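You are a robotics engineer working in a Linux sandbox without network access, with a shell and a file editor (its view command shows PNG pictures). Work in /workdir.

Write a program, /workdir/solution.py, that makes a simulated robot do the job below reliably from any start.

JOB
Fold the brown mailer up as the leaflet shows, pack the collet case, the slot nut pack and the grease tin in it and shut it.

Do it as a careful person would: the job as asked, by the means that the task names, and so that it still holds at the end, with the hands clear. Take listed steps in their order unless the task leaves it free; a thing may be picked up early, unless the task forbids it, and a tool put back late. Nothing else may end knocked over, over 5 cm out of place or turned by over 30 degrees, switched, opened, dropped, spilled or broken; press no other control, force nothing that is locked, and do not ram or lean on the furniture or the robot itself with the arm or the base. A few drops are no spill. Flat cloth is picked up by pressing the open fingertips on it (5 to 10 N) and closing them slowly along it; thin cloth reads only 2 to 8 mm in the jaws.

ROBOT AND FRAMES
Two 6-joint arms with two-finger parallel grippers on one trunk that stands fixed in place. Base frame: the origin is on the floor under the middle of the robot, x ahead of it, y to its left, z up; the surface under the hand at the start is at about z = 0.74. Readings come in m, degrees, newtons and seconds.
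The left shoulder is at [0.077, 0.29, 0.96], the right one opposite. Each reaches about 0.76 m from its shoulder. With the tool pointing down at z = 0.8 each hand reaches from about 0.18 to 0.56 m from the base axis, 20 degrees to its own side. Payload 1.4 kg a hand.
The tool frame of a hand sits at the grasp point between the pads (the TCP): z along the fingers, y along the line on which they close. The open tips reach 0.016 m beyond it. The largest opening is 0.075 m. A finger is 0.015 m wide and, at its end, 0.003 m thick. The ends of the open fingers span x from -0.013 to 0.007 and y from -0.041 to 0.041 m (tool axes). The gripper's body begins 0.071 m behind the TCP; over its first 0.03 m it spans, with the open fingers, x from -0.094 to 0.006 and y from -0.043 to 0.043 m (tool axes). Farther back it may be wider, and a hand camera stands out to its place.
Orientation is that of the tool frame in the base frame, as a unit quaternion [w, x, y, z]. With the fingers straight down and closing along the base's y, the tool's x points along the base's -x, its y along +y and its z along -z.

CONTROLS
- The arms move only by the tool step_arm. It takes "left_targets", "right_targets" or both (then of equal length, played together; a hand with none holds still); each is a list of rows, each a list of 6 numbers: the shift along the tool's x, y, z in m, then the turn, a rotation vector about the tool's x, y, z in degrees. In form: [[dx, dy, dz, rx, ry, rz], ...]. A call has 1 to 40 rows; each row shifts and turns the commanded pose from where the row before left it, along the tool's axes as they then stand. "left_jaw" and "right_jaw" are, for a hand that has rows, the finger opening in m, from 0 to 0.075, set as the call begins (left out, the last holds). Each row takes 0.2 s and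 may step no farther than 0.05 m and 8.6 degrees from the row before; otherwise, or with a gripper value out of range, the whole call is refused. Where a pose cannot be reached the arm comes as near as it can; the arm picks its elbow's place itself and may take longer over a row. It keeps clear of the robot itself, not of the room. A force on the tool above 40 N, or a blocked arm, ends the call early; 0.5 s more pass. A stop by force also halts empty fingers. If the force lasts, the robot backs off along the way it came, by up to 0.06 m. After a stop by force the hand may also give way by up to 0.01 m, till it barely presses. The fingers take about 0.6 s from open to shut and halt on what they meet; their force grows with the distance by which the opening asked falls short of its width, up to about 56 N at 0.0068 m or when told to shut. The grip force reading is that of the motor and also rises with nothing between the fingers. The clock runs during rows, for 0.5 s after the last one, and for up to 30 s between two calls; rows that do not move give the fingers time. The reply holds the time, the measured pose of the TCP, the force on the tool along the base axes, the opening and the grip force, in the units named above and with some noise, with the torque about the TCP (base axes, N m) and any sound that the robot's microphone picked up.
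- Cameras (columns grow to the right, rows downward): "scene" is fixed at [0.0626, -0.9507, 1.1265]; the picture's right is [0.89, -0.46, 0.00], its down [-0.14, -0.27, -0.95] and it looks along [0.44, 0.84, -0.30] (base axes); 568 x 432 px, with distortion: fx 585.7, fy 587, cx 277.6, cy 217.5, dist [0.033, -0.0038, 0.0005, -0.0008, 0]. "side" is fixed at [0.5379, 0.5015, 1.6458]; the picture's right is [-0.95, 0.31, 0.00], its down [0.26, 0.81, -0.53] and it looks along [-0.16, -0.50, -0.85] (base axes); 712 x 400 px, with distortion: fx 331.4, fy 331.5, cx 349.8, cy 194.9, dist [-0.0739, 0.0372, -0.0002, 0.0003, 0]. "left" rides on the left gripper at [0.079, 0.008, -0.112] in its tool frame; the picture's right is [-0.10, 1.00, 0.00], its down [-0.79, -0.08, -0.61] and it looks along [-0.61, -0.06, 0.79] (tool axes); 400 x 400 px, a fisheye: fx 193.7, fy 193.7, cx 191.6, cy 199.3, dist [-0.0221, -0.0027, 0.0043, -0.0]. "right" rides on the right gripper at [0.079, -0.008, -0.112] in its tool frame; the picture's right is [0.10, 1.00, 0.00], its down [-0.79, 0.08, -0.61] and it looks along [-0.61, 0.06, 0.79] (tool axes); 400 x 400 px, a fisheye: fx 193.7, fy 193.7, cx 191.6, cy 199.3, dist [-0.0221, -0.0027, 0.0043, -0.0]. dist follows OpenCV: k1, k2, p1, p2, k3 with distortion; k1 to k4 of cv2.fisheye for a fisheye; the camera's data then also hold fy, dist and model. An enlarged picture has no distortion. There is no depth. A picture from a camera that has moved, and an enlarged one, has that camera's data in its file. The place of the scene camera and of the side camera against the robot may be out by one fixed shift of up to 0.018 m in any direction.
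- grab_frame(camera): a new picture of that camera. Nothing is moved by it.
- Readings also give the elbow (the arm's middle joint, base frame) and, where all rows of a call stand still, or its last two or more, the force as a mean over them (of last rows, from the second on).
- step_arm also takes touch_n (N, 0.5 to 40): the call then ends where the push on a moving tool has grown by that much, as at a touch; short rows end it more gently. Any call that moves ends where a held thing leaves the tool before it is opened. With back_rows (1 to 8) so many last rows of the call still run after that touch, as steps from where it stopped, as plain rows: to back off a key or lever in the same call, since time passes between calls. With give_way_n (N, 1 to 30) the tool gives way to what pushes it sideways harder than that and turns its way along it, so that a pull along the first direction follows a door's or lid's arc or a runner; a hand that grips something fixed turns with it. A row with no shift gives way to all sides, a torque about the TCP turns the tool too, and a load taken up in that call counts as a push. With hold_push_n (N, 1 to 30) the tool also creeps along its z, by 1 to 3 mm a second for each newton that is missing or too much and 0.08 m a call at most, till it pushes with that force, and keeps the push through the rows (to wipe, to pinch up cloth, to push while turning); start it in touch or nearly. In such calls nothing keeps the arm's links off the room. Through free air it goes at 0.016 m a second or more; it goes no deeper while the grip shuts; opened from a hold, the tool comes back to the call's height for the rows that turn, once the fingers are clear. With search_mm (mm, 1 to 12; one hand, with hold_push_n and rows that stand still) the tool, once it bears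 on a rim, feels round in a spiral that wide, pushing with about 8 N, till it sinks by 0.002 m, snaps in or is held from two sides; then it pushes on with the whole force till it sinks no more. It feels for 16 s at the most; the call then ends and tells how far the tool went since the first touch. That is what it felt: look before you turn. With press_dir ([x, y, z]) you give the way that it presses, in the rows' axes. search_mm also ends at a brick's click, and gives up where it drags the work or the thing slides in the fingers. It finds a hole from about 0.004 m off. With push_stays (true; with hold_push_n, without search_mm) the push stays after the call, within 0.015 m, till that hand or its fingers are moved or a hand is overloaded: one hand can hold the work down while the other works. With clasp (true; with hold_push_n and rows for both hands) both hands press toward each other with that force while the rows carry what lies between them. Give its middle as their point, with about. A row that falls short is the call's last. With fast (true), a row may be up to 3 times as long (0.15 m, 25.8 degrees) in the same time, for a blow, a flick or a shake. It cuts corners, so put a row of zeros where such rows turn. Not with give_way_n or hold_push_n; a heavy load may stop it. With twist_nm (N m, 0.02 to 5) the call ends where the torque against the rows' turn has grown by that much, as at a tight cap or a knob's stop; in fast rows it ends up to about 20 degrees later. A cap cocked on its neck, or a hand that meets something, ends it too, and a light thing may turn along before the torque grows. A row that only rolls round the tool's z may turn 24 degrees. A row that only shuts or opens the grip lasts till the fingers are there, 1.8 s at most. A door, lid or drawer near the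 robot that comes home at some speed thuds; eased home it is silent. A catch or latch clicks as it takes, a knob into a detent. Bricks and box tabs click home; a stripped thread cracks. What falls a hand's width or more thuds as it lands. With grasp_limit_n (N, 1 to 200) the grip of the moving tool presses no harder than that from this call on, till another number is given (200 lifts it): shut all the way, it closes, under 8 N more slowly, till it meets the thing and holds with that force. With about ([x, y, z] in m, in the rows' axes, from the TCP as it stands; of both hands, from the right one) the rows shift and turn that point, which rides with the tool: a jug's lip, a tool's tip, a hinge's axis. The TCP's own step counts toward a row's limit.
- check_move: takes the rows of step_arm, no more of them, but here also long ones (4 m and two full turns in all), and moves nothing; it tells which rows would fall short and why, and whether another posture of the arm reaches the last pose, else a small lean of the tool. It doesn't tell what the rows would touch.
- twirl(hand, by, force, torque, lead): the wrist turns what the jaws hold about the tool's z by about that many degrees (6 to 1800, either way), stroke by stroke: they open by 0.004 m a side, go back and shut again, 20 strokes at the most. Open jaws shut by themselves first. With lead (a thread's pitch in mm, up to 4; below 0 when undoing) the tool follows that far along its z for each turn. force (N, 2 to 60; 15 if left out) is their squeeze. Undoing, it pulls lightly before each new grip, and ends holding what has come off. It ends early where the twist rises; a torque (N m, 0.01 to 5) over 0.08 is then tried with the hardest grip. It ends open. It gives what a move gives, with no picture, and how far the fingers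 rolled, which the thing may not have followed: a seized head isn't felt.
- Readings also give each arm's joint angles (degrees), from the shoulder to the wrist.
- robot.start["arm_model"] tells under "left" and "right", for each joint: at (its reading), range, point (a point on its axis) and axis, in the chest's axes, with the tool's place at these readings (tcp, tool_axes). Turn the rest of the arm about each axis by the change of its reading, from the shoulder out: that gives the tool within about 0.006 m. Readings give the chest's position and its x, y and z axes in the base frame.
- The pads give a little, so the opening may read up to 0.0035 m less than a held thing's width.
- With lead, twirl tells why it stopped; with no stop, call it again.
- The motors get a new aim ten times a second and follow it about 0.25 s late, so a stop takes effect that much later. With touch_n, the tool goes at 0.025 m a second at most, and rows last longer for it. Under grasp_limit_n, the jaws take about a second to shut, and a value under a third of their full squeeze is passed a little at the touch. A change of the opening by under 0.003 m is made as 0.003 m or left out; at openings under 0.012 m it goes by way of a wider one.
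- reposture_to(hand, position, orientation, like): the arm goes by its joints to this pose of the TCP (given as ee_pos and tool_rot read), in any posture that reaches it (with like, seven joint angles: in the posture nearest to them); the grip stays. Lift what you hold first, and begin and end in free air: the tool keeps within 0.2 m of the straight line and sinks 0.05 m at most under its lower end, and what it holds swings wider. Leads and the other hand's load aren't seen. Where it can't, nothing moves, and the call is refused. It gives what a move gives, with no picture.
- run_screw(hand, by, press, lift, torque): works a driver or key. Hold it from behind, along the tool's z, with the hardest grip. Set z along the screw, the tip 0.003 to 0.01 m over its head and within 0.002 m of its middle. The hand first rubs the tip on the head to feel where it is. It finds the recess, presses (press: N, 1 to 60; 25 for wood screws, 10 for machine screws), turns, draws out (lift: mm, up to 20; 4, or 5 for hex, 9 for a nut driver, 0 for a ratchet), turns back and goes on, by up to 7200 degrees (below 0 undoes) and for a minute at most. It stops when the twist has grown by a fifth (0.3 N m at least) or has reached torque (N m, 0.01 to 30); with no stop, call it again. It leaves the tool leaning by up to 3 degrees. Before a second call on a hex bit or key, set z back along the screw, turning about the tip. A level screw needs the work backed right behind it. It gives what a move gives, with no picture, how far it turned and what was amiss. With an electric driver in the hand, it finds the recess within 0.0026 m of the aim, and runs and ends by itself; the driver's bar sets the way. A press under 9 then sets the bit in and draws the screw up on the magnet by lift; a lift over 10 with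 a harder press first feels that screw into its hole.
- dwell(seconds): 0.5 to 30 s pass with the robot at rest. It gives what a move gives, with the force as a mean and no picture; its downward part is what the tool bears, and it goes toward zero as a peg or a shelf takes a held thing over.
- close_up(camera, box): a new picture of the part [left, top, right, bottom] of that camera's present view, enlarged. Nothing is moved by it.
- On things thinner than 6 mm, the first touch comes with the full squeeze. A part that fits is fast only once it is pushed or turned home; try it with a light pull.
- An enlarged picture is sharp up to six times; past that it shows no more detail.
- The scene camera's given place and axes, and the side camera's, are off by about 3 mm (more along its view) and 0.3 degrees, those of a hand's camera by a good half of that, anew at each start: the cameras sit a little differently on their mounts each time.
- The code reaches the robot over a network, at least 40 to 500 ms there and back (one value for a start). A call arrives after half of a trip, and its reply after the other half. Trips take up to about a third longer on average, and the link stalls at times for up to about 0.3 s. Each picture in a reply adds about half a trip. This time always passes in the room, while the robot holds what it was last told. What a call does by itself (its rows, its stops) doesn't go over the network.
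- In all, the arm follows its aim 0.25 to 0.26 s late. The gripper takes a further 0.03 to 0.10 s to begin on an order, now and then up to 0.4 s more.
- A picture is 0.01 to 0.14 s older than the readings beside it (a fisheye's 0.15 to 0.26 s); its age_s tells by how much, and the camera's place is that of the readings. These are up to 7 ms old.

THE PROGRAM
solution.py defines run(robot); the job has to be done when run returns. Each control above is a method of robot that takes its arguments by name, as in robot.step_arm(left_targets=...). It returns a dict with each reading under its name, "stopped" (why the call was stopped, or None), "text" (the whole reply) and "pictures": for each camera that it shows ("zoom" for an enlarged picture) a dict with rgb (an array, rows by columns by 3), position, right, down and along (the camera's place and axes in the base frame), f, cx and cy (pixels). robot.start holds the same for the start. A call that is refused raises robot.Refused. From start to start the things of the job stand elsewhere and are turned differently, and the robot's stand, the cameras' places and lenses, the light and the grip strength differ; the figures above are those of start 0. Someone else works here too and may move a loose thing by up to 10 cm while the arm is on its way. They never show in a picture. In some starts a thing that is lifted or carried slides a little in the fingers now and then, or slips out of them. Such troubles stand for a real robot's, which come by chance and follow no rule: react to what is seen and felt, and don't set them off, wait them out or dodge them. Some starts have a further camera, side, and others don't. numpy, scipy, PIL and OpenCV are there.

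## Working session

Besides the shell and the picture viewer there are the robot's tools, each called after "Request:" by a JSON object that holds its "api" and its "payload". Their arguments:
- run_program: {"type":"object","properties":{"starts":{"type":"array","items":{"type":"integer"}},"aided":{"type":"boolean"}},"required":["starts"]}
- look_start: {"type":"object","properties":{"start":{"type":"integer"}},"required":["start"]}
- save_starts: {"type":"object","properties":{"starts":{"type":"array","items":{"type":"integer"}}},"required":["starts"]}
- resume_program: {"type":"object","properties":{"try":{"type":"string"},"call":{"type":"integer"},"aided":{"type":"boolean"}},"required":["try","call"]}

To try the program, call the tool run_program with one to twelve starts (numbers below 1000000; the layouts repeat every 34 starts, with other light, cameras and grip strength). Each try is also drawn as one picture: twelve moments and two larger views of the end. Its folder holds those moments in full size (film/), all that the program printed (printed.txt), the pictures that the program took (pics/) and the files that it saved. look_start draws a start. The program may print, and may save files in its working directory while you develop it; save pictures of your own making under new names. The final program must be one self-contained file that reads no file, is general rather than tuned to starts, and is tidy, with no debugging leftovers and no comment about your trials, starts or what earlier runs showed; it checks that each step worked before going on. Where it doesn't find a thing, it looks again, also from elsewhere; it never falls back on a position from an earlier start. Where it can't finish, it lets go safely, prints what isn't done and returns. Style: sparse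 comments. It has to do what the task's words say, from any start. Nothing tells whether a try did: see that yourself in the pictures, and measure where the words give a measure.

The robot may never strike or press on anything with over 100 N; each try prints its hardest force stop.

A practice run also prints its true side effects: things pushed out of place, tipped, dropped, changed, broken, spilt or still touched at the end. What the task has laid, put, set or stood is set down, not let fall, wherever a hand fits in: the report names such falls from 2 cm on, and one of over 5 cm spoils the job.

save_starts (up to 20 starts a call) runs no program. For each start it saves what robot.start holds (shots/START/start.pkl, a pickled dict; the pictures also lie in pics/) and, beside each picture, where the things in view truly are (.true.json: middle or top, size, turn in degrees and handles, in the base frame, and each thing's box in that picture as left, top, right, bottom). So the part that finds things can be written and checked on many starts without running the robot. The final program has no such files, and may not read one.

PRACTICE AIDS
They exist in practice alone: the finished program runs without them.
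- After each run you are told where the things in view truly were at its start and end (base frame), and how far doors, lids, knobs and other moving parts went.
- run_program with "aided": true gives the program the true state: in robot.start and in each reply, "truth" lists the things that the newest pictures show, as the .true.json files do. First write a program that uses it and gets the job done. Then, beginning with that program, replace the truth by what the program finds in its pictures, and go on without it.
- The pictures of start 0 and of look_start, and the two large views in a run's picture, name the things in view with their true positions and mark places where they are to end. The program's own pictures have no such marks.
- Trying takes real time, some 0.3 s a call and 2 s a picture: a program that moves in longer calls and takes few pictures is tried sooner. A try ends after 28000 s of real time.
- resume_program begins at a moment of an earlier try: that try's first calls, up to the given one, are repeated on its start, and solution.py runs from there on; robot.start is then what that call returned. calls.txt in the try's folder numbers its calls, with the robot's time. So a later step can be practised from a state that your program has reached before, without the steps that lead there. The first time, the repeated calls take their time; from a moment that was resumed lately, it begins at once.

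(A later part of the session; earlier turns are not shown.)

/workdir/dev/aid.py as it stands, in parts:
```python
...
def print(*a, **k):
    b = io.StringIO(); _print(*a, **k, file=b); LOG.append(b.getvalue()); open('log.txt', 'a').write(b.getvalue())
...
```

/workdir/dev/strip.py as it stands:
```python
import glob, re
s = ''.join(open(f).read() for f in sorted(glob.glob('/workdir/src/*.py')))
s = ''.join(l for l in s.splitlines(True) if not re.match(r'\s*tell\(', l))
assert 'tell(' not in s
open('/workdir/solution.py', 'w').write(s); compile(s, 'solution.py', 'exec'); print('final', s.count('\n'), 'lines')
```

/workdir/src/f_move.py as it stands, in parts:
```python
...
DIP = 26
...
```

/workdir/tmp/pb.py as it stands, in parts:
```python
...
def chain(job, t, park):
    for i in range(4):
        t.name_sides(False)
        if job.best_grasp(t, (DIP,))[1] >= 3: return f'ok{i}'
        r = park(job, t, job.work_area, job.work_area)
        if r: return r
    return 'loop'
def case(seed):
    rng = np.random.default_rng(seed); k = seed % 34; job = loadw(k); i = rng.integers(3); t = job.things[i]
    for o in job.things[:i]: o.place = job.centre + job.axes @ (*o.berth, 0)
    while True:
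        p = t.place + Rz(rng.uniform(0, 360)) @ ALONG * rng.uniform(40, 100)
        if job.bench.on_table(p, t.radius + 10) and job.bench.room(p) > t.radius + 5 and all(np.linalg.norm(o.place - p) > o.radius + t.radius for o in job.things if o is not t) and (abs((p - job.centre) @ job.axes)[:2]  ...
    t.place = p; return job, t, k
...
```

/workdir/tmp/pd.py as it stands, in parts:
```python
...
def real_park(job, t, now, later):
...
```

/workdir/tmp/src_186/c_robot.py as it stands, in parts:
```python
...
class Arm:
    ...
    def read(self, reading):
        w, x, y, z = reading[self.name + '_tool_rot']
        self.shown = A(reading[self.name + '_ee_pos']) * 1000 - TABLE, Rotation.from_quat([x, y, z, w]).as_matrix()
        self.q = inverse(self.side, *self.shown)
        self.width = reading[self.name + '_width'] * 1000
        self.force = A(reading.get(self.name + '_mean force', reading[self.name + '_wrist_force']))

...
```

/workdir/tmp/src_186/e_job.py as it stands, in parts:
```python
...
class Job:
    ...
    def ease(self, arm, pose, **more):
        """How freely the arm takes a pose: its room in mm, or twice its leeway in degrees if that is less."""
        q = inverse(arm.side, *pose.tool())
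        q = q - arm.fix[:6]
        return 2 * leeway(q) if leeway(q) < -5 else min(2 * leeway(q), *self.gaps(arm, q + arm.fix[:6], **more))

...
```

Request:
{"api": "run_program", "payload": {"starts": [25,6,1,2], "aided": true}}

```text
start 25: the program ran to its end; ended at 235 s after 176 calls; force stops 0; side effects: none; picture: runs/189_start25/film.png
truly, at the start (base frame, m): brown mailer middle [0.367, -0.035, 0.741], turned -25.0 degrees; collet case middle [0.222, -0.348, 0.75], turned -17.0 degrees; brown mailer inside top [0.369, -0.031, 0.743], turned -25.0 degrees; slot nut pack middle [0.253, -0.206, 0.751], turned -170.0 degrees; grease tin middle [0.238, 0.28, 0.749], turned -63.0 degrees; brown mailer left outer wall middle [0.259, 0.017, 0.741], turned to -0.0 degrees (shut 90.0, open 0.0); brown mailer left wall top middle [0.232, 0.029, 0.741], turned to 0.0 degrees (shut 90.0, open 0.0); brown mailer left back ear middle [0.299, 0.085, 0.741], turned to 0.0 degrees (shut 90.0, open 0.0); brown mailer left inner wall middle [0.206, 0.042, 0.741], turned to 0.0 degrees (shut 90.0, open 0.0); brown mailer left front ear middle [0.231, -0.058, 0.741], turned to -0.0 degrees (shut 90.0, open 0.0); brown mailer back wall middle [0.402, 0.038, 0.741], turned to -0.0 degrees (shut 90.0, open 0.0); brown mailer left lid wing middle [0.345, 0.154, 0.741], turned to 0.0 degrees (shut 90.0, open 0.0); leaflet middle [0.46, -0.486, 0.873], turned -103.0 degrees; brown mailer right front ear middle [0.436, -0.155, 0.741], turned to -0.0 degrees (shut 90.0, open 0.0); brown mailer front wall middle [0.333, -0.107, 0.741], turned to 0.0 degrees (shut 90.0, open 0.0); brown mailer lid middle [0.436, 0.109, 0.741], turned to -0.0 degrees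 (shut 90.0, open 0.0)
truly, at the end (base frame, m): brown mailer middle [0.377, 0.038, 0.742], turned -87.0 degrees; collet case middle [0.222, -0.348, 0.75], turned -17.0 degrees; brown mailer inside top [0.381, 0.038, 0.743], turned -87.0 degrees; slot nut pack middle [0.253, -0.206, 0.751], turned -170.0 degrees; grease tin middle [0.237, 0.307, 0.749], turned -133.0 degrees; brown mailer left inner wall middle [0.369, 0.217, 0.742], turned to -0.0 degrees (shut 90.0, open 0.0); brown mailer left front ear middle [0.293, 0.148, 0.742], turned to 0.0 degrees (shut 90.0, open 0.0); brown mailer left wall top middle [0.37, 0.188, 0.742], turned to -0.0 degrees (shut 90.0, open 0.0); brown mailer left outer wall middle [0.372, 0.158, 0.742], turned to 0.0 degrees (shut 90.0, open 0.0); leaflet middle [0.46, -0.486, 0.873], turned -103.0 degrees; brown mailer left back ear middle [0.451, 0.155, 0.742], turned to 0.0 degrees (shut 90.0, open 0.0); brown mailer front wall middle [0.297, 0.034, 0.742], turned to -0.0 degrees (shut 90.0, open 0.0); brown mailer right inner wall middle [0.386, -0.141, 0.742], turned to 0.0 degrees (shut 90.0, open 0.0); brown mailer right wall top middle [0.384, -0.112, 0.742], turned to 0.0 degrees (shut 90.0, open 0.0); brown mailer left lid wing middle [0.533, 0.147, 0.742], turned to 0.0 degrees (shut 90.0, open 0.0); brown mailer right front ear middle [0.304, -0.079, 0.742], turned to 0.4 degrees (shut 90.0, open 0.0)
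truly, parts that move: brown mailer left outer wall turns from 90 (shut) to 0 (open) degrees: -0 at the start, -0 to -0 on the way, 0 at the end; brown mailer left wall top turns from 90 (shut) to 0 (open) degrees: 0 at the start, 0 to 0 on the way, -0 at the end; brown mailer left back ear turns from 90 (shut) to 0 (open) degrees: 0 at the start, -0.1 to 0.3 on the way, 0 at the end; brown mailer left inner wall turns from 90 (shut) to 0 (open) degrees: 0 at the start, 0 to 0 on the way, -0 at the end; brown mailer left front ear turns from 90 (shut) to 0 (open) degrees: -0 at the start, -0 to -0 on the way, 0 at the end; brown mailer back wall turns from 90 (shut) to 0 (open) degrees: -0 at the start, -0 to 0.3 on the way, 0 at the end; brown mailer left lid wing turns from 90 (shut) to 0 (open) degrees: 0 at the start, 0 to 0 on the way, 0 at the end; brown mailer right front ear turns from 90 (shut) to 0 (open) degrees: -0 at the start, -0.1 to 0.9 on the way, 0.4 at the end
[88] drag [[-128, 96], [128, -96]] [3, 3] [365.5 -31.4 -25.1] -> [376.  35. -90.] | 377,38 y-87.2 t0 
[92] seen [375.2  41.  -87. ] err [-1.8  3.   0.3] 
== saved a at call 92 t=129

held left 180 -33 to [194. 250.   0.] 180 25.032023407672554
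=== placed [193. 250.   0.] 179.9999864098171
=== parked [238.5 312.    0. ] 109.99999211217427
=== held with the usual grasp (280, 26) 43.3

start 6: the program ran to its end; ended at 224 s after 206 calls; force stops 0; side effects: none; picture: runs/189_start6/film.png
truly, at the start (base frame, m): brown mailer middle [0.261, -0.083, 0.741], turned -70.0 degrees; collet case middle [0.414, -0.29, 0.75], turned -52.0 degrees; brown mailer inside top [0.265, -0.081, 0.743], turned -70.0 degrees; slot nut pack middle [0.319, -0.429, 0.751], turned -125.0 degrees; grease tin middle [0.32, 0.252, 0.749], turned -158.0 degrees; brown mailer left back ear middle [0.296, 0.051, 0.741], turned to 0.0 degrees (shut 90.0, open 0.0); brown mailer left outer wall middle [0.22, 0.03, 0.741], turned to -0.0 degrees (shut 90.0, open 0.0); brown mailer back wall middle [0.337, -0.055, 0.741], turned to -0.0 degrees (shut 90.0, open 0.0); brown mailer left wall top middle [0.209, 0.058, 0.741], turned to 0.0 degrees (shut 90.0, open 0.0); brown mailer left inner wall middle [0.199, 0.086, 0.741], turned to 0.0 degrees (shut 90.0, open 0.0); brown mailer left lid wing middle [0.377, 0.067, 0.741], turned to 0.0 degrees (shut 90.0, open 0.0); brown mailer left front ear middle [0.147, -0.003, 0.741], turned to -0.0 degrees (shut 90.0, open 0.0); brown mailer lid middle [0.411, -0.028, 0.741], turned to -0.0 degrees (shut 90.0, open 0.0); brown mailer front wall middle [0.185, -0.11, 0.741], turned to 0.0 degrees (shut 90.0, open 0.0); brown mailer right back ear middle [0.374, -0.162, 0.741], turned to 0.0 degrees (shut 90.0, open 0.0); brown mailer right outer wall middle [0.302, -0.195, 0.741], turned to -0.0 degrees (shut 90.0, open 0.0)
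truly, at the end (base frame, m): brown mailer middle [0.383, 0.028, 0.741], turned -91.0 degrees; collet case middle [0.414, -0.29, 0.75], turned -52.0 degrees; brown mailer inside top [0.387, 0.028, 0.743], turned -91.0 degrees; slot nut pack middle [0.319, -0.429, 0.751], turned -125.0 degrees; grease tin middle [0.27, 0.299, 0.749], turned 125.0 degrees; brown mailer left inner wall middle [0.388, 0.207, 0.742], turned to 0.0 degrees (shut 90.0, open 0.0); brown mailer left front ear middle [0.307, 0.143, 0.742], turned to 0.0 degrees (shut 90.0, open 0.0); brown mailer left wall top middle [0.387, 0.178, 0.742], turned to 0.0 degrees (shut 90.0, open 0.0); brown mailer left outer wall middle [0.386, 0.148, 0.742], turned to 0.0 degrees (shut 90.0, open 0.0); brown mailer left back ear middle [0.465, 0.139, 0.742], turned to 1.2 degrees (shut 90.0, open 0.0); brown mailer front wall middle [0.303, 0.03, 0.741], turned to 0.0 degrees (shut 90.0, open 0.0); brown mailer right inner wall middle [0.379, -0.151, 0.742], turned to -0.0 degrees (shut 90.0, open 0.0); brown mailer right wall top middle [0.38, -0.122, 0.742], turned to -0.0 degrees (shut 90.0, open 0.0); brown mailer right front ear middle [0.301, -0.084, 0.742], turned to 0.1 degrees (shut 90.0, open 0.0); brown mailer left lid wing middle [0.546, 0.125, 0.742], turned to 0.0 degrees (shut 90.0, open 0.0); brown mailer right outer wall middle [0.38, -0.092, 0.742], turned to 0.0 degrees (shut 90.0, open 0.0)
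truly, parts that move: brown mailer left back ear turns from 90 (shut) to 0 (open) degrees: 0 at the start, 0 to 3 on the way, 1.2 at the end; brown mailer left outer wall turns from 90 (shut) to 0 (open) degrees: -0 at the start, -0 to -0 on the way, 0 at the end; brown mailer back wall turns from 90 (shut) to 0 (open) degrees: -0 at the start, -0 to 0.1 on the way, -0 at the end; brown mailer left wall top turns from 90 (shut) to 0 (open) degrees: 0 at the start, 0 to 0 on the way, 0 at the end; brown mailer left inner wall turns from 90 (shut) to 0 (open) degrees: 0 at the start, 0 to 0 on the way, 0 at the end; brown mailer left lid wing turns from 90 (shut) to 0 (open) degrees: 0 at the start, 0 to 0 on the way, 0 at the end; brown mailer left front ear turns from 90 (shut) to 0 (open) degrees: -0 at the start, -0 to -0 on the way, 0 at the end; brown mailer lid turns from 90 (shut) to 0 (open) degrees: -0 at the start, -0 to -0 on the way, 0 at the end
[116] grease [258.5 306. ] err [-13.5  10. ] 0
[120] seen [378.4  37.3 -89.8] err [-4.6  9.3  1.6] 
== saved a at call 120 t=141

held left 180 -33 to [190. 286.   0.] 180 22.811279556898747
=== placed [181.5 286.    0. ] -179.99994856210722
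=== parked [259.5 306.    0. ] 110.0001150753678
=== held with the usual grasp (100, 26) 43.0

start 1: the program ran to its end; ended at 270 s after 206 calls; force stops 0; side effects: none; picture: runs/189_start1/film.png
truly, at the start (base frame, m): brown mailer middle [0.347, -0.02, 0.741], turned -66.0 degrees; collet case middle [0.295, -0.468, 0.75], turned 141.0 degrees; brown mailer inside top [0.351, -0.019, 0.743], turned -66.0 degrees; slot nut pack middle [0.256, -0.348, 0.751], turned 100.0 degrees; grease tin middle [0.246, 0.261, 0.749], turned -39.0 degrees; brown mailer left front ear middle [0.229, 0.051, 0.741], turned to -0.0 degrees (shut 90.0, open 0.0); brown mailer left outer wall middle [0.298, 0.089, 0.741], turned to -0.0 degrees (shut 90.0, open 0.0); brown mailer left wall top middle [0.286, 0.117, 0.741], turned to 0.0 degrees (shut 90.0, open 0.0); brown mailer front wall middle [0.274, -0.053, 0.741], turned to 0.0 degrees (shut 90.0, open 0.0); brown mailer left inner wall middle [0.274, 0.143, 0.741], turned to 0.0 degrees (shut 90.0, open 0.0); brown mailer left back ear middle [0.373, 0.115, 0.741], turned to 0.0 degrees (shut 90.0, open 0.0); brown mailer right front ear middle [0.321, -0.156, 0.741], turned to -0.0 degrees (shut 90.0, open 0.0); brown mailer back wall middle [0.421, 0.012, 0.741], turned to -0.0 degrees (shut 90.0, open 0.0); brown mailer right inner wall middle [0.42, -0.184, 0.741], turned to 0.0 degrees (shut 90.0, open 0.0); brown mailer right wall top middle [0.408, -0.157, 0.741], turned to 0.0 degrees (shut 90.0, open 0.0); brown mailer right outer wall middle [0.396, -0.13, 0.741], turned to -0.0 degrees (shut 90.0, open 0.0)
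truly, at the end (base frame, m): brown mailer middle [0.385, 0.034, 0.741], turned -90.0 degrees; collet case middle [0.295, -0.468, 0.75], turned 141.0 degrees; brown mailer inside top [0.389, 0.034, 0.743], turned -90.0 degrees; slot nut pack middle [0.256, -0.274, 0.751], turned -75.0 degrees; grease tin middle [0.267, 0.366, 0.749], turned -49.0 degrees; brown mailer right inner wall middle [0.383, -0.145, 0.742], turned to -0.0 degrees (shut 90.0, open 0.0); brown mailer right front ear middle [0.305, -0.079, 0.742], turned to 0.0 degrees (shut 90.0, open 0.0); brown mailer right wall top middle [0.384, -0.116, 0.742], turned to -0.0 degrees (shut 90.0, open 0.0); brown mailer right outer wall middle [0.384, -0.086, 0.742], turned to 0.0 degrees (shut 90.0, open 0.0); brown mailer left inner wall middle [0.386, 0.213, 0.742], turned to 0.0 degrees (shut 90.0, open 0.0); brown mailer left wall top middle [0.386, 0.184, 0.742], turned to 0.0 degrees (shut 90.0, open 0.0); brown mailer right back ear middle [0.463, -0.08, 0.742], turned to 0.9 degrees (shut 90.0, open 0.0); brown mailer left front ear middle [0.307, 0.148, 0.742], turned to 0.0 degrees (shut 90.0, open 0.0); brown mailer left outer wall middle [0.386, 0.154, 0.742], turned to 0.0 degrees (shut 90.0, open 0.0); brown mailer front wall middle [0.305, 0.034, 0.741], turned to -0.0 degrees (shut 90.0, open 0.0); brown mailer left back ear middle [0.465, 0.147, 0.742], turned to 1.1 degrees (shut 90.0, open 0.0)
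truly, parts that move: brown mailer left front ear turns from 90 (shut) to 0 (open) degrees: -0 at the start, -0 to -0 on the way, 0 at the end; brown mailer left outer wall turns from 90 (shut) to 0 (open) degrees: -0 at the start, -0 to -0 on the way, 0 at the end; brown mailer left wall top turns from 90 (shut) to 0 (open) degrees: 0 at the start, 0 to 0 on the way, 0 at the end; brown mailer front wall turns from 90 (shut) to 0 (open) degrees: 0 at the start, 0 to 0 on the way, -0 at the end; brown mailer left inner wall turns from 90 (shut) to 0 (open) degrees: 0 at the start, 0 to 0 on the way, 0 at the end; brown mailer left back ear turns from 90 (shut) to 0 (open) degrees: 0 at the start, 0 to 1.6 on the way, 1.1 at the end; brown mailer right front ear turns from 90 (shut) to 0 (open) degrees: -0 at the start, -0 to -0 on the way, 0 at the end; brown mailer back wall turns from 90 (shut) to 0 (open) degrees: -0 at the start, -0 to -0 on the way, -0 at the end
[116] grease [256.5 369. ] err [-10.5   3. ] 0
[120] seen [378.9  36.5 -90.1] err [-6.1  2.5  0.3] 
== saved a at call 120 t=159

held right 279.0 -33 to [ 214. -400.    0.] 101 -3.648782506974385
=== placed [ 211. -399.    0.] 99.99999961766754
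=== parked [ 257.5 -270.     0. ] 103.00000208580869
=== held with the usual grasp (np.float64(103.00000208580869), 26) 37.400000000000006

start 2: the program ran to its end; ended at 183 s after 179 calls; force stops 0; side effects: none; picture: runs/189_start2/film.png
truly, at the start (base frame, m): brown mailer middle [0.283, -0.072, 0.741], turned -112.0 degrees; collet case middle [0.224, -0.449, 0.75], turned -112.0 degrees; brown mailer inside top [0.287, -0.074, 0.743], turned -112.0 degrees; slot nut pack middle [0.312, -0.319, 0.751], turned -54.0 degrees; grease tin middle [0.291, 0.329, 0.749], turned 121.0 degrees; brown mailer left front ear middle [0.252, 0.063, 0.741], turned to -0.0 degrees (shut 90.0, open 0.0); brown mailer left outer wall middle [0.328, 0.039, 0.741], turned to -0.0 degrees (shut 90.0, open 0.0); brown mailer left wall top middle [0.339, 0.067, 0.741], turned to 0.0 degrees (shut 90.0, open 0.0); brown mailer front wall middle [0.209, -0.042, 0.741], turned to 0.0 degrees (shut 90.0, open 0.0); brown mailer left inner wall middle [0.35, 0.094, 0.741], turned to 0.0 degrees (shut 90.0, open 0.0); brown mailer left back ear middle [0.399, 0.004, 0.741], turned to 0.0 degrees (shut 90.0, open 0.0); brown mailer right back ear middle [0.315, -0.207, 0.741], turned to 0.0 degrees (shut 90.0, open 0.0); brown mailer right inner wall middle [0.217, -0.238, 0.741], turned to 0.0 degrees (shut 90.0, open 0.0); brown mailer right wall top middle [0.227, -0.211, 0.741], turned to 0.0 degrees (shut 90.0, open 0.0); brown mailer back wall middle [0.358, -0.102, 0.741], turned to -0.0 degrees (shut 90.0, open 0.0); brown mailer right outer wall middle [0.239, -0.184, 0.741], turned to -0.0 degrees (shut 90.0, open 0.0)
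truly, at the end (base frame, m): brown mailer middle [0.385, 0.044, 0.742], turned -89.0 degrees; collet case middle [0.271, -0.225, 0.75], turned -109.0 degrees; brown mailer inside top [0.389, 0.044, 0.743], turned -89.0 degrees; slot nut pack middle [0.312, -0.319, 0.751], turned -54.0 degrees; grease tin middle [0.291, 0.329, 0.749], turned 121.0 degrees; brown mailer right inner wall middle [0.389, -0.135, 0.742], turned to 0.0 degrees (shut 90.0, open 0.0); brown mailer right front ear middle [0.308, -0.071, 0.742], turned to 0.1 degrees (shut 90.0, open 0.0); brown mailer right wall top middle [0.388, -0.106, 0.742], turned to 0.0 degrees (shut 90.0, open 0.0); brown mailer right outer wall middle [0.388, -0.076, 0.742], turned to 0.0 degrees (shut 90.0, open 0.0); brown mailer left inner wall middle [0.382, 0.223, 0.742], turned to 0.0 degrees (shut 90.0, open 0.0); brown mailer left wall top middle [0.382, 0.194, 0.742], turned to 0.0 degrees (shut 90.0, open 0.0); brown mailer right back ear middle [0.467, -0.068, 0.742], turned to 1.0 degrees (shut 90.0, open 0.0); brown mailer left front ear middle [0.304, 0.156, 0.742], turned to 0.0 degrees (shut 90.0, open 0.0); brown mailer left outer wall middle [0.383, 0.164, 0.742], turned to 0.0 degrees (shut 90.0, open 0.0); brown mailer front wall middle [0.305, 0.043, 0.742], turned to 0.0 degrees (shut 90.0, open 0.0); brown mailer left back ear middle [0.462, 0.159, 0.742], turned to 1.3 degrees (shut 90.0, open 0.0)
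truly, parts that move: brown mailer left front ear turns from 90 (shut) to 0 (open) degrees: -0 at the start, -0 to -0 on the way, 0 at the end; brown mailer left outer wall turns from 90 (shut) to 0 (open) degrees: -0 at the start, -0 to -0 on the way, 0 at the end; brown mailer left wall top turns from 90 (shut) to 0 (open) degrees: 0 at the start, 0 to 0 on the way, 0 at the end; brown mailer front wall turns from 90 (shut) to 0 (open) degrees: 0 at the start, 0 to 0 on the way, 0 at the end; brown mailer left inner wall turns from 90 (shut) to 0 (open) degrees: 0 at the start, 0 to 0 on the way, 0 at the end; brown mailer left back ear turns from 90 (shut) to 0 (open) degrees: 0 at the start, 0 to 1.3 on the way, 1.3 at the end; brown mailer right back ear turns from 90 (shut) to 0 (open) degrees: 0 at the start, 0 to 4 on the way, 1 at the end; brown mailer right inner wall turns from 90 (shut) to 0 (open) degrees: 0 at the start, 0 to 0 on the way, 0 at the end
[87] drag [[-140, 76], [140, 76]] [3, 3] [ 272.6  -76.1 -112.9] -> [376.  35. -90.] | 385,44 y-89.0 t0 beL=1
[95] seen [377.1  39.5 -89.9] err [-7.9 -4.5 -0.8] 
== saved a at call 95 t=102

held right 247.0 -33 to [ 195. -510.    0.] 168 -1.4653581076166518
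=== placed [ 195. -509.    0.] 167.99971047648296
=== parked [ 259.5 -228.     0. ] -110.00044513677614
=== held with the usual grasp (np.float64(249.99955486322386), 26) 41.6
```

```bash
cd /workdir && cat > tmp/pe.py <<'EOF'
exec(open('tmp/pd.py').read().split("if __name__ == '__main__':\n    from collections import Counter\n    with Pool(2)")[0])
for seed in (104653, 105299, 107475, 107786, 102532, 103351):
    def fresh():
        job, t, k = case(seed); t.yaw = np.random.default_rng(seed + 7).uniform(0, 180); return job, t
    job, t = fresh(); out = []
    def logged(job, t, a, b):
        r = real_park(job, t, a, b); out.append(f'{t.place[:2]} h{t.yaw % 360:.0f} ends{int(t.size[1] > t.size[0])}'); return r
    new = chain(job, t, logged); job, t = fresh()
    print(seed, 'old', chain(job, t, old_park), 'new', new, *out)
EOF
python3 tmp/pe.py; grep -n "def park" -A42 src/f_move.py
```

```text
104653 old ok1 new loop [ 260. -490.] h89 ends1 [ 260. -490.] h89 ends1 [ 260. -490.] h89 ends1 [ 260. -490.] h89 ends1
105299 old ok1 new loop [ 240. -410.] h82 ends1 [ 240. -410.] h82 ends1 [ 240. -410.] h82 ends1 [ 240. -410.] h82 ends1
107475 old ok1 new loop [ 240. -430.] h76 ends1 [ 240. -430.] h76 ends1 [ 240. -430.] h76 ends1 [ 240. -430.] h76 ends1
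107786 old loop new loop [ 520. -230.] h180 ends1 [ 520. -230.] h180 ends1 [ 520. -230.] h180 ends1 [ 520. -230.] h180 ends1
102532 old ok1 new loop [ 260. -350.] h88 ends1 [ 260. -350.] h88 ends1 [ 260. -350.] h88 ends1 [ 260. -350.] h88 ends1
103351 old ok1 new loop [ 240. -390.] h78 ends1 [ 240. -390.] h78 ends1 [ 240. -390.] h78 ends1 [ 240. -390.] h78 ends1
168:    def park(self, thing, now, later):
169-        """Set a thing down where it is out of the way now and, if it can be, later as well."""
170-        tries = (self.pick_up(thing, DIPS, 40, by_ends, least) for least in (3, -10) for by_ends in (False, True))
171-        held = next(filter(None, tries), None)
172-        if not held:
173-            raise Trouble(f'the {thing.name} is out of reach')
174-        arm, heading, dip = held
175-        start, apart = thing.place, np.full(now.shape, 130.)
176-        for other in self.things:
177-            if other is not thing and other.place is not None:
178-                apart = np.minimum(apart, np.linalg.norm(GRID - other.place, axis=2))
179-        merit = np.minimum(later, 75) + apart / 3 - np.linalg.norm(GRID - start, axis=2) / 25
180-        merit += np.minimum(self.bench.room(GRID), 130) / 6
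181-        merit[(now < thing.radius + 18) | (apart < 85) | ~self.bench.on_table(GRID, thing.radius + 15)] = -np.inf
182-        spots, merit = GRID[::4, ::4].reshape(-1, 3), merit[::4, ::4].ravel()
183-        spots, turns = spots[np.argsort(-merit)[:np.isfinite(merit).sum()]], (*180 + A([0, -35, -70, 35]) * arm.side, heading)
184-        ease = partial(self.grasp_ease, arm, thing)
185-        # A spot where the usual grasp is free or, failing that, one from which it can be taken further.
186-        choices = ((spot, turn, bow) for then, least in ((DIP, 14), (0, 21), (-15, 21)) for spot in spots for turn in turns
187-                   if ease(spot, turn, dip) > 14 and ease(spot, turn, then) > least for bow in (0, 50, 100))
188-        enough = min(2, ease(start, heading, dip) - 2)
189-        for spot, turn, bow in choices:
190-            shares = np.linspace(0, 1, 10)[1:]
191-            places = A([start + (spot - start) * s - ALONG * bow * sin(180 * s ** .6) for s in shares])
192-            way = [self.grasp(thing, place, heading + (turn - heading) * s, dip, 40) for place, s in zip(places, shares)]
193-            room = self.bench.room(places + UP * 40).min()
194-            if room > thing.radius and min(self.ease(arm, pose, jaw=thing.size[1]) for pose in way) > enough:
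195-                break
196-        else:
197-            spot, turn, way = start, heading, [self.grasp(thing, start, heading, dip, 40)]
198-        with suppress(Trouble):
199-            self.carry(arm, thing, *way, self.grasp(thing, spot, turn, dip, 12), speed=90, rest=0)
200-        self.put_down(arm, thing, dip)
201-        self.find(thing, arm)
202-        if spot is start:
203-            raise Trouble(f'there is no room to put the {thing.name} aside')
204-
205-    def clear(self, now, later):
206-        """Move aside whatever lies in the area needed now; True if anything had to be moved."""
207-        moved = False
208-        for _ in range(8):
209-            blocking = [thing for thing in self.things if now[tuple(cells(thing.place))] < thing.radius + 6]
210-            if not blocking:
```

```bash
cd /workdir && python3 - <<'EOF'
p='src/f_move.py'; s=open(p).read()
old=s[s.index("        ease = partial(self.grasp_ease, arm, thing)\n"):s.index("        enough = min(2,")]
new="""        ease, across = partial(self.grasp_ease, arm, thing), (90, -90) if thing.size[1] > thing.size[0] else (0,)
        # Best a spot where the usual grasp across its width is free, else one from which it can be taken further.
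        choices = ((spot, turn, bow) for then, least in ((DIP, 14), (0, 21), (-15, 21), (DIP, -np.inf))
                   for spot, turn in product(spots, turns)
                   if ease(spot, turn, dip) > 14 and max(ease(spot, turn + side, then) for side in across) > least
                   for bow in (0, 50, 100))
"""
open(p,'w').write(s.replace(old,new))
EOF
python3 tmp/pe.py; export OMP_NUM_THREADS=1 OPENBLAS_NUM_THREADS=1; time timeout 280 python3 tmp/pd.py 100000 108000 | grep -v ' reach '; time timeout 270 python3 tmp/pd.py 0 8000 | grep -v ' reach '
```

```text
104653 old ok1 new ok1 [ 320. -470.] h145 ends1
105299 old ok1 new ok1 [ 320. -410.] h145 ends1
107475 old ok1 new ok1 [ 320. -430.] h145 ends1
107786 old loop new ok1 [ 520. -230.] h145 ends1
102532 old ok1 new ok1 [ 320. -570.] h145 ends1
103351 old ok1 new ok1 [ 320. -330.] h145 ends1
Counter({'ok0': 6748, 'ok1': 1233, 'reach': 13, 'ok2': 6}) slowest 3.0
Counter({'ok0': 7021, 'ok1': 958, 'reach': 16, 'ok2': 5}) slowest 1.5
real	2m19.176s
user	4m29.992s
sys	0m4.139s

real	2m5.868s
user	4m5.364s
sys	0m2.824s
```

```bash
cd /workdir && python3 dev/strip.py && cp solution.py tmp/final_190.py && rm -rf tmp/src_190 && cp -r src tmp/src_190 && diff tmp/final_186.py solution.py; awk 'length>130' solution.py | wc -l; grep -n "tell(\|truth\|open(\|pickle" solution.py
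```

```text
final 2056 lines
1217,1219c1217,1224
<         order = np.argsort(-merit)[:np.isfinite(merit).sum()]
<         choices = ((spot, turn, bow) for spot in spots[order] for turn in 180 + A([0, -35, -70, 35]) * arm.side
<                    if min(self.grasp_ease(arm, thing, spot, turn, d) for d in (dip, DIP)) > 14 for bow in (0, 50, 100))
---
>         spots, turns = spots[np.argsort(-merit)[:np.isfinite(merit).sum()]], (*180 + A([0, -35, -70, 35]) * arm.side, heading)
>         ease, across = partial(self.grasp_ease, arm, thing), (90, -90) if thing.size[1] > thing.size[0] else (0,)
>         # Best a spot where the usual grasp across its width is free, else one from which it can be taken further.
>         choices = ((spot, turn, bow) for then, least in ((DIP, 14), (0, 21), (-15, 21), (DIP, -np.inf))
>                    for spot, turn in product(spots, turns)
>                    if ease(spot, turn, dip) > 14 and max(ease(spot, turn + side, then) for side in across) > least
>                    for bow in (0, 50, 100))
>         enough = min(2, ease(start, heading, dip) - 2)
1225c1230
<             if room > thing.radius and min(self.ease(arm, pose, jaw=thing.size[1]) for pose in way) > 2:
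---
>             if room > thing.radius and min(self.ease(arm, pose, jaw=thing.size[1]) for pose in way) > enough:
0
```

Request:
{"api": "run_program", "payload": {"starts": [749,716,717,718,719,720,721,722,723,724,725,726]}}

```text
start 749: the program ran to its end; ended at 1113 s after 994 calls; force stops 1, the hardest at 40 N; side effects: none; picture: runs/190_start749/film.png
truly, at the start (base frame, m): brown mailer middle [0.347, -0.02, 0.741], turned -66.0 degrees; collet case middle [0.295, -0.468, 0.75], turned 141.0 degrees; brown mailer inside top [0.351, -0.019, 0.743], turned -66.0 degrees; slot nut pack middle [0.256, -0.348, 0.751], turned 100.0 degrees; grease tin middle [0.246, 0.261, 0.749], turned -39.0 degrees; brown mailer left front ear middle [0.229, 0.051, 0.741], turned to -0.0 degrees (shut 90.0, open 0.0); brown mailer left outer wall middle [0.298, 0.089, 0.741], turned to -0.0 degrees (shut 90.0, open 0.0); brown mailer front wall middle [0.274, -0.053, 0.741], turned to 0.0 degrees (shut 90.0, open 0.0); brown mailer left wall top middle [0.286, 0.117, 0.741], turned to 0.0 degrees (shut 90.0, open 0.0); brown mailer left inner wall middle [0.274, 0.143, 0.741], turned to 0.0 degrees (shut 90.0, open 0.0); brown mailer left back ear middle [0.373, 0.115, 0.741], turned to 0.0 degrees (shut 90.0, open 0.0); brown mailer back wall middle [0.421, 0.012, 0.741], turned to -0.0 degrees (shut 90.0, open 0.0); brown mailer right front ear middle [0.321, -0.156, 0.741], turned to -0.0 degrees (shut 90.0, open 0.0); brown mailer right outer wall middle [0.396, -0.13, 0.741], turned to -0.0 degrees (shut 90.0, open 0.0); brown mailer left lid wing middle [0.453, 0.137, 0.741], turned to 0.0 degrees (shut 90.0, open 0.0); brown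 mailer lid middle [0.493, 0.044, 0.741], turned to -0.0 degrees (shut 90.0, open 0.0)
truly, at the end (base frame, m): brown mailer middle [0.41, 0.029, 0.741], turned -91.0 degrees; collet case middle [0.404, -0.025, 0.753], turned 178.0 degrees; brown mailer inside top [0.414, 0.029, 0.743], turned -91.0 degrees; slot nut pack middle [0.403, 0.083, 0.754], turned 178.0 degrees; grease tin middle [0.399, 0.029, 0.752], turned -129.0 degrees; brown mailer left wall top middle [0.411, 0.119, 0.794], turned to 93.4 degrees (shut 90.0, open 0.0); leaflet middle [0.465, -0.536, 0.873], turned -90.0 degrees; brown mailer left front ear middle [0.38, 0.12, 0.767], turned to 89.5 degrees (shut 90.0, open 0.0); brown mailer left outer wall middle [0.411, 0.123, 0.768], turned to 89.5 degrees (shut 90.0, open 0.0); brown mailer left lid wing middle [0.411, 0.112, 0.773], turned to 88.7 degrees (shut 90.0, open 0.0); brown mailer left inner wall middle [0.411, 0.116, 0.768], turned to 85.9 degrees (shut 90.0, open 0.0); brown mailer left back ear middle [0.441, 0.119, 0.766], turned to 89.5 degrees (shut 90.0, open 0.0); brown mailer right wall top middle [0.408, -0.061, 0.794], turned to 93.9 degrees (shut 90.0, open 0.0); brown mailer right front ear middle [0.377, -0.06, 0.767], turned to 89.5 degrees (shut 90.0, open 0.0); brown mailer right outer wall middle [0.408, -0.064, 0.768], turned to 89.5 degrees (shut 90.0, open 0.0); brown mailer right inner wall middle [0.408, -0.057, 0.768], turned to 85.3 degrees (shut 90.0, open 0.0)
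truly, parts that move: brown mailer left front ear turns from 90 (shut) to 0 (open) degrees: -0 at the start, -4.8 to 148.9 on the way, 89.5 at the end; brown mailer left outer wall turns from 90 (shut) to 0 (open) degrees: -0 at the start, -3.5 to 90.7 on the way, 89.5 at the end; brown mailer front wall turns from 90 (shut) to 0 (open) degrees: 0 at the start, 0 to 139.5 on the way, 89 at the end; brown mailer left wall top turns from 90 (shut) to 0 (open) degrees: 0 at the start, -0.5 to 98.6 on the way, 93.4 at the end; brown mailer left inner wall turns from 90 (shut) to 0 (open) degrees: 0 at the start, -0.4 to 113 on the way, 85.9 at the end; brown mailer left back ear turns from 90 (shut) to 0 (open) degrees: 0 at the start, -4.4 to 132.3 on the way, 89.5 at the end; brown mailer back wall turns from 90 (shut) to 0 (open) degrees: -0 at the start, -0 to 91.5 on the way, 91.4 at the end; brown mailer right front ear turns from 90 (shut) to 0 (open) degrees: -0 at the start, -10.1 to 143 on the way, 89.5 at the end
raising the front wall: the finger slips off the edge
The mailer is folded, packed and shut.

start 716: the program ran to its end; ended at 1100 s after 982 calls; force stops 0; side effects: none; picture: runs/190_start716/film.png
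truly, at the start (base frame, m): brown mailer middle [0.283, -0.072, 0.741], turned -112.0 degrees; collet case middle [0.224, -0.449, 0.75], turned -112.0 degrees; brown mailer inside top [0.287, -0.074, 0.743], turned -112.0 degrees; slot nut pack middle [0.312, -0.319, 0.751], turned -54.0 degrees; grease tin middle [0.291, 0.329, 0.749], turned 121.0 degrees; brown mailer front wall middle [0.209, -0.042, 0.741], turned to 0.0 degrees (shut 90.0, open 0.0); brown mailer left outer wall middle [0.328, 0.039, 0.741], turned to -0.0 degrees (shut 90.0, open 0.0); brown mailer left front ear middle [0.252, 0.063, 0.741], turned to -0.0 degrees (shut 90.0, open 0.0); brown mailer left wall top middle [0.339, 0.067, 0.741], turned to 0.0 degrees (shut 90.0, open 0.0); brown mailer back wall middle [0.358, -0.102, 0.741], turned to -0.0 degrees (shut 90.0, open 0.0); brown mailer left back ear middle [0.399, 0.004, 0.741], turned to 0.0 degrees (shut 90.0, open 0.0); brown mailer left inner wall middle [0.35, 0.094, 0.741], turned to 0.0 degrees (shut 90.0, open 0.0); brown mailer right front ear middle [0.168, -0.148, 0.741], turned to -0.0 degrees (shut 90.0, open 0.0); brown mailer right outer wall middle [0.239, -0.184, 0.741], turned to -0.0 degrees (shut 90.0, open 0.0); brown mailer right back ear middle [0.315, -0.207, 0.741], turned to 0.0 degrees (shut 90.0, open 0.0); brown mailer right lid wing middle [0.395, -0.226, 0.741], turned to 0.0 degrees (shut 90.0, open 0.0)
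truly, at the end (base frame, m): brown mailer middle [0.409, 0.041, 0.741], turned -87.0 degrees; collet case middle [0.41, -0.012, 0.753], turned 5.0 degrees; brown mailer inside top [0.413, 0.041, 0.743], turned -87.0 degrees; slot nut pack middle [0.399, 0.096, 0.754], turned 3.0 degrees; grease tin middle [0.394, 0.041, 0.752], turned -166.0 degrees; brown mailer left wall top middle [0.404, 0.131, 0.794], turned to 93.1 degrees (shut 90.0, open 0.0); leaflet middle [0.501, -0.502, 0.873], turned -87.0 degrees; brown mailer left front ear middle [0.374, 0.129, 0.767], turned to 89.5 degrees (shut 90.0, open 0.0); brown mailer left outer wall middle [0.404, 0.134, 0.768], turned to 89.5 degrees (shut 90.0, open 0.0); brown mailer left lid wing middle [0.405, 0.123, 0.773], turned to 88.7 degrees (shut 90.0, open 0.0); brown mailer left inner wall middle [0.405, 0.127, 0.768], turned to 86.1 degrees (shut 90.0, open 0.0); brown mailer left back ear middle [0.434, 0.132, 0.766], turned to 89.5 degrees (shut 90.0, open 0.0); brown mailer right wall top middle [0.414, -0.049, 0.794], turned to 93.5 degrees (shut 90.0, open 0.0); brown mailer right front ear middle [0.383, -0.051, 0.767], turned to 89.5 degrees (shut 90.0, open 0.0); brown mailer right outer wall middle [0.414, -0.053, 0.768], turned to 89.5 degrees (shut 90.0, open 0.0); brown mailer lid middle [0.409, 0.041, 0.792], turned to 91.1 degrees (shut 90.0, open 0.0)
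truly, parts that move: brown mailer front wall turns from 90 (shut) to 0 (open) degrees: 0 at the start, 0 to 138.8 on the way, 89 at the end; brown mailer left outer wall turns from 90 (shut) to 0 (open) degrees: -0 at the start, -2.6 to 90.7 on the way, 89.5 at the end; brown mailer left front ear turns from 90 (shut) to 0 (open) degrees: -0 at the start, -2.8 to 146.4 on the way, 89.5 at the end; brown mailer left wall top turns from 90 (shut) to 0 (open) degrees: 0 at the start, -0.1 to 95 on the way, 93.1 at the end; brown mailer back wall turns from 90 (shut) to 0 (open) degrees: -0 at the start, -0 to 91.5 on the way, 91.4 at the end; brown mailer left back ear turns from 90 (shut) to 0 (open) degrees: 0 at the start, -3.7 to 134 on the way, 89.5 at the end; brown mailer left inner wall turns from 90 (shut) to 0 (open) degrees: 0 at the start, 0 to 108.5 on the way, 86.1 at the end; brown mailer right front ear turns from 90 (shut) to 0 (open) degrees: -0 at the start, -8.6 to 146 on the way, 89.5 at the end
carrying the slot nut pack: stopped in row 8 (right hand): the held thing left the tool; the commanded pose is now the measured one
The mailer is folded, packed and shut.

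start 717: the program ran to its end; ended at 1029 s after 824 calls; force stops 0; side effects: none; picture: runs/190_start717/film.png
truly, at the start (base frame, m): brown mailer middle [0.487, -0.063, 0.741], turned -45.0 degrees; collet case middle [0.449, -0.235, 0.75], turned 55.0 degrees; brown mailer inside top [0.49, -0.06, 0.743], turned -45.0 degrees; slot nut pack middle [0.445, -0.448, 0.751], turned 28.0 degrees; grease tin middle [0.465, 0.199, 0.749], turned -141.0 degrees; brown mailer left inner wall middle [0.361, 0.063, 0.741], turned to 0.0 degrees (shut 90.0, open 0.0); brown mailer left front ear middle [0.351, -0.039, 0.741], turned to -0.0 degrees (shut 90.0, open 0.0); brown mailer left wall top middle [0.381, 0.043, 0.741], turned to 0.0 degrees (shut 90.0, open 0.0); brown mailer left outer wall middle [0.402, 0.022, 0.741], turned to -0.0 degrees (shut 90.0, open 0.0); brown mailer left back ear middle [0.463, 0.073, 0.741], turned to 0.0 degrees (shut 90.0, open 0.0); brown mailer front wall middle [0.43, -0.12, 0.741], turned to 0.0 degrees (shut 90.0, open 0.0); brown mailer right front ear middle [0.511, -0.2, 0.741], turned to -0.0 degrees (shut 90.0, open 0.0); brown mailer back wall middle [0.544, -0.006, 0.741], turned to -0.0 degrees (shut 90.0, open 0.0); brown mailer left lid wing middle [0.529, 0.122, 0.741], turned to 0.0 degrees (shut 90.0, open 0.0); brown mailer right outer wall middle [0.572, -0.148, 0.741], turned to -0.0 degrees (shut 90.0, open 0.0); brown mailer right wall top middle [0.593, -0.169, 0.741], turned to 0.0 degrees (shut 90.0, open 0.0)
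truly, at the end (base frame, m): brown mailer middle [0.397, 0.027, 0.741], turned -85.0 degrees; collet case middle [0.4, -0.024, 0.753], turned 5.0 degrees; brown mailer inside top [0.401, 0.027, 0.743], turned -85.0 degrees; slot nut pack middle [0.384, 0.08, 0.754], turned 4.0 degrees; brown mailer left wall top middle [0.39, 0.117, 0.794], turned to 93.5 degrees (shut 90.0, open 0.0); brown mailer left front ear middle [0.359, 0.114, 0.767], turned to 89.5 degrees (shut 90.0, open 0.0); brown mailer left outer wall middle [0.39, 0.12, 0.768], turned to 89.5 degrees (shut 90.0, open 0.0); brown mailer left lid wing middle [0.391, 0.109, 0.773], turned to 88.7 degrees (shut 90.0, open 0.0); brown mailer left inner wall middle [0.39, 0.113, 0.768], turned to 85.7 degrees (shut 90.0, open 0.0); brown mailer left back ear middle [0.42, 0.119, 0.766], turned to 89.5 degrees (shut 90.0, open 0.0); brown mailer right wall top middle [0.404, -0.063, 0.794], turned to 93.5 degrees (shut 90.0, open 0.0); brown mailer right front ear middle [0.374, -0.065, 0.767], turned to 89.5 degrees (shut 90.0, open 0.0); brown mailer right outer wall middle [0.405, -0.066, 0.768], turned to 89.5 degrees (shut 90.0, open 0.0); brown mailer right inner wall middle [0.404, -0.059, 0.768], turned to 85.8 degrees (shut 90.0, open 0.0); brown mailer right lid wing middle [0.404, -0.055, 0.773], turned to 88.7 degrees (shut 90.0, open 0.0); brown mailer lid middle [0.397, 0.027, 0.792], turned to 91.2 degrees (shut 90.0, open 0.0)
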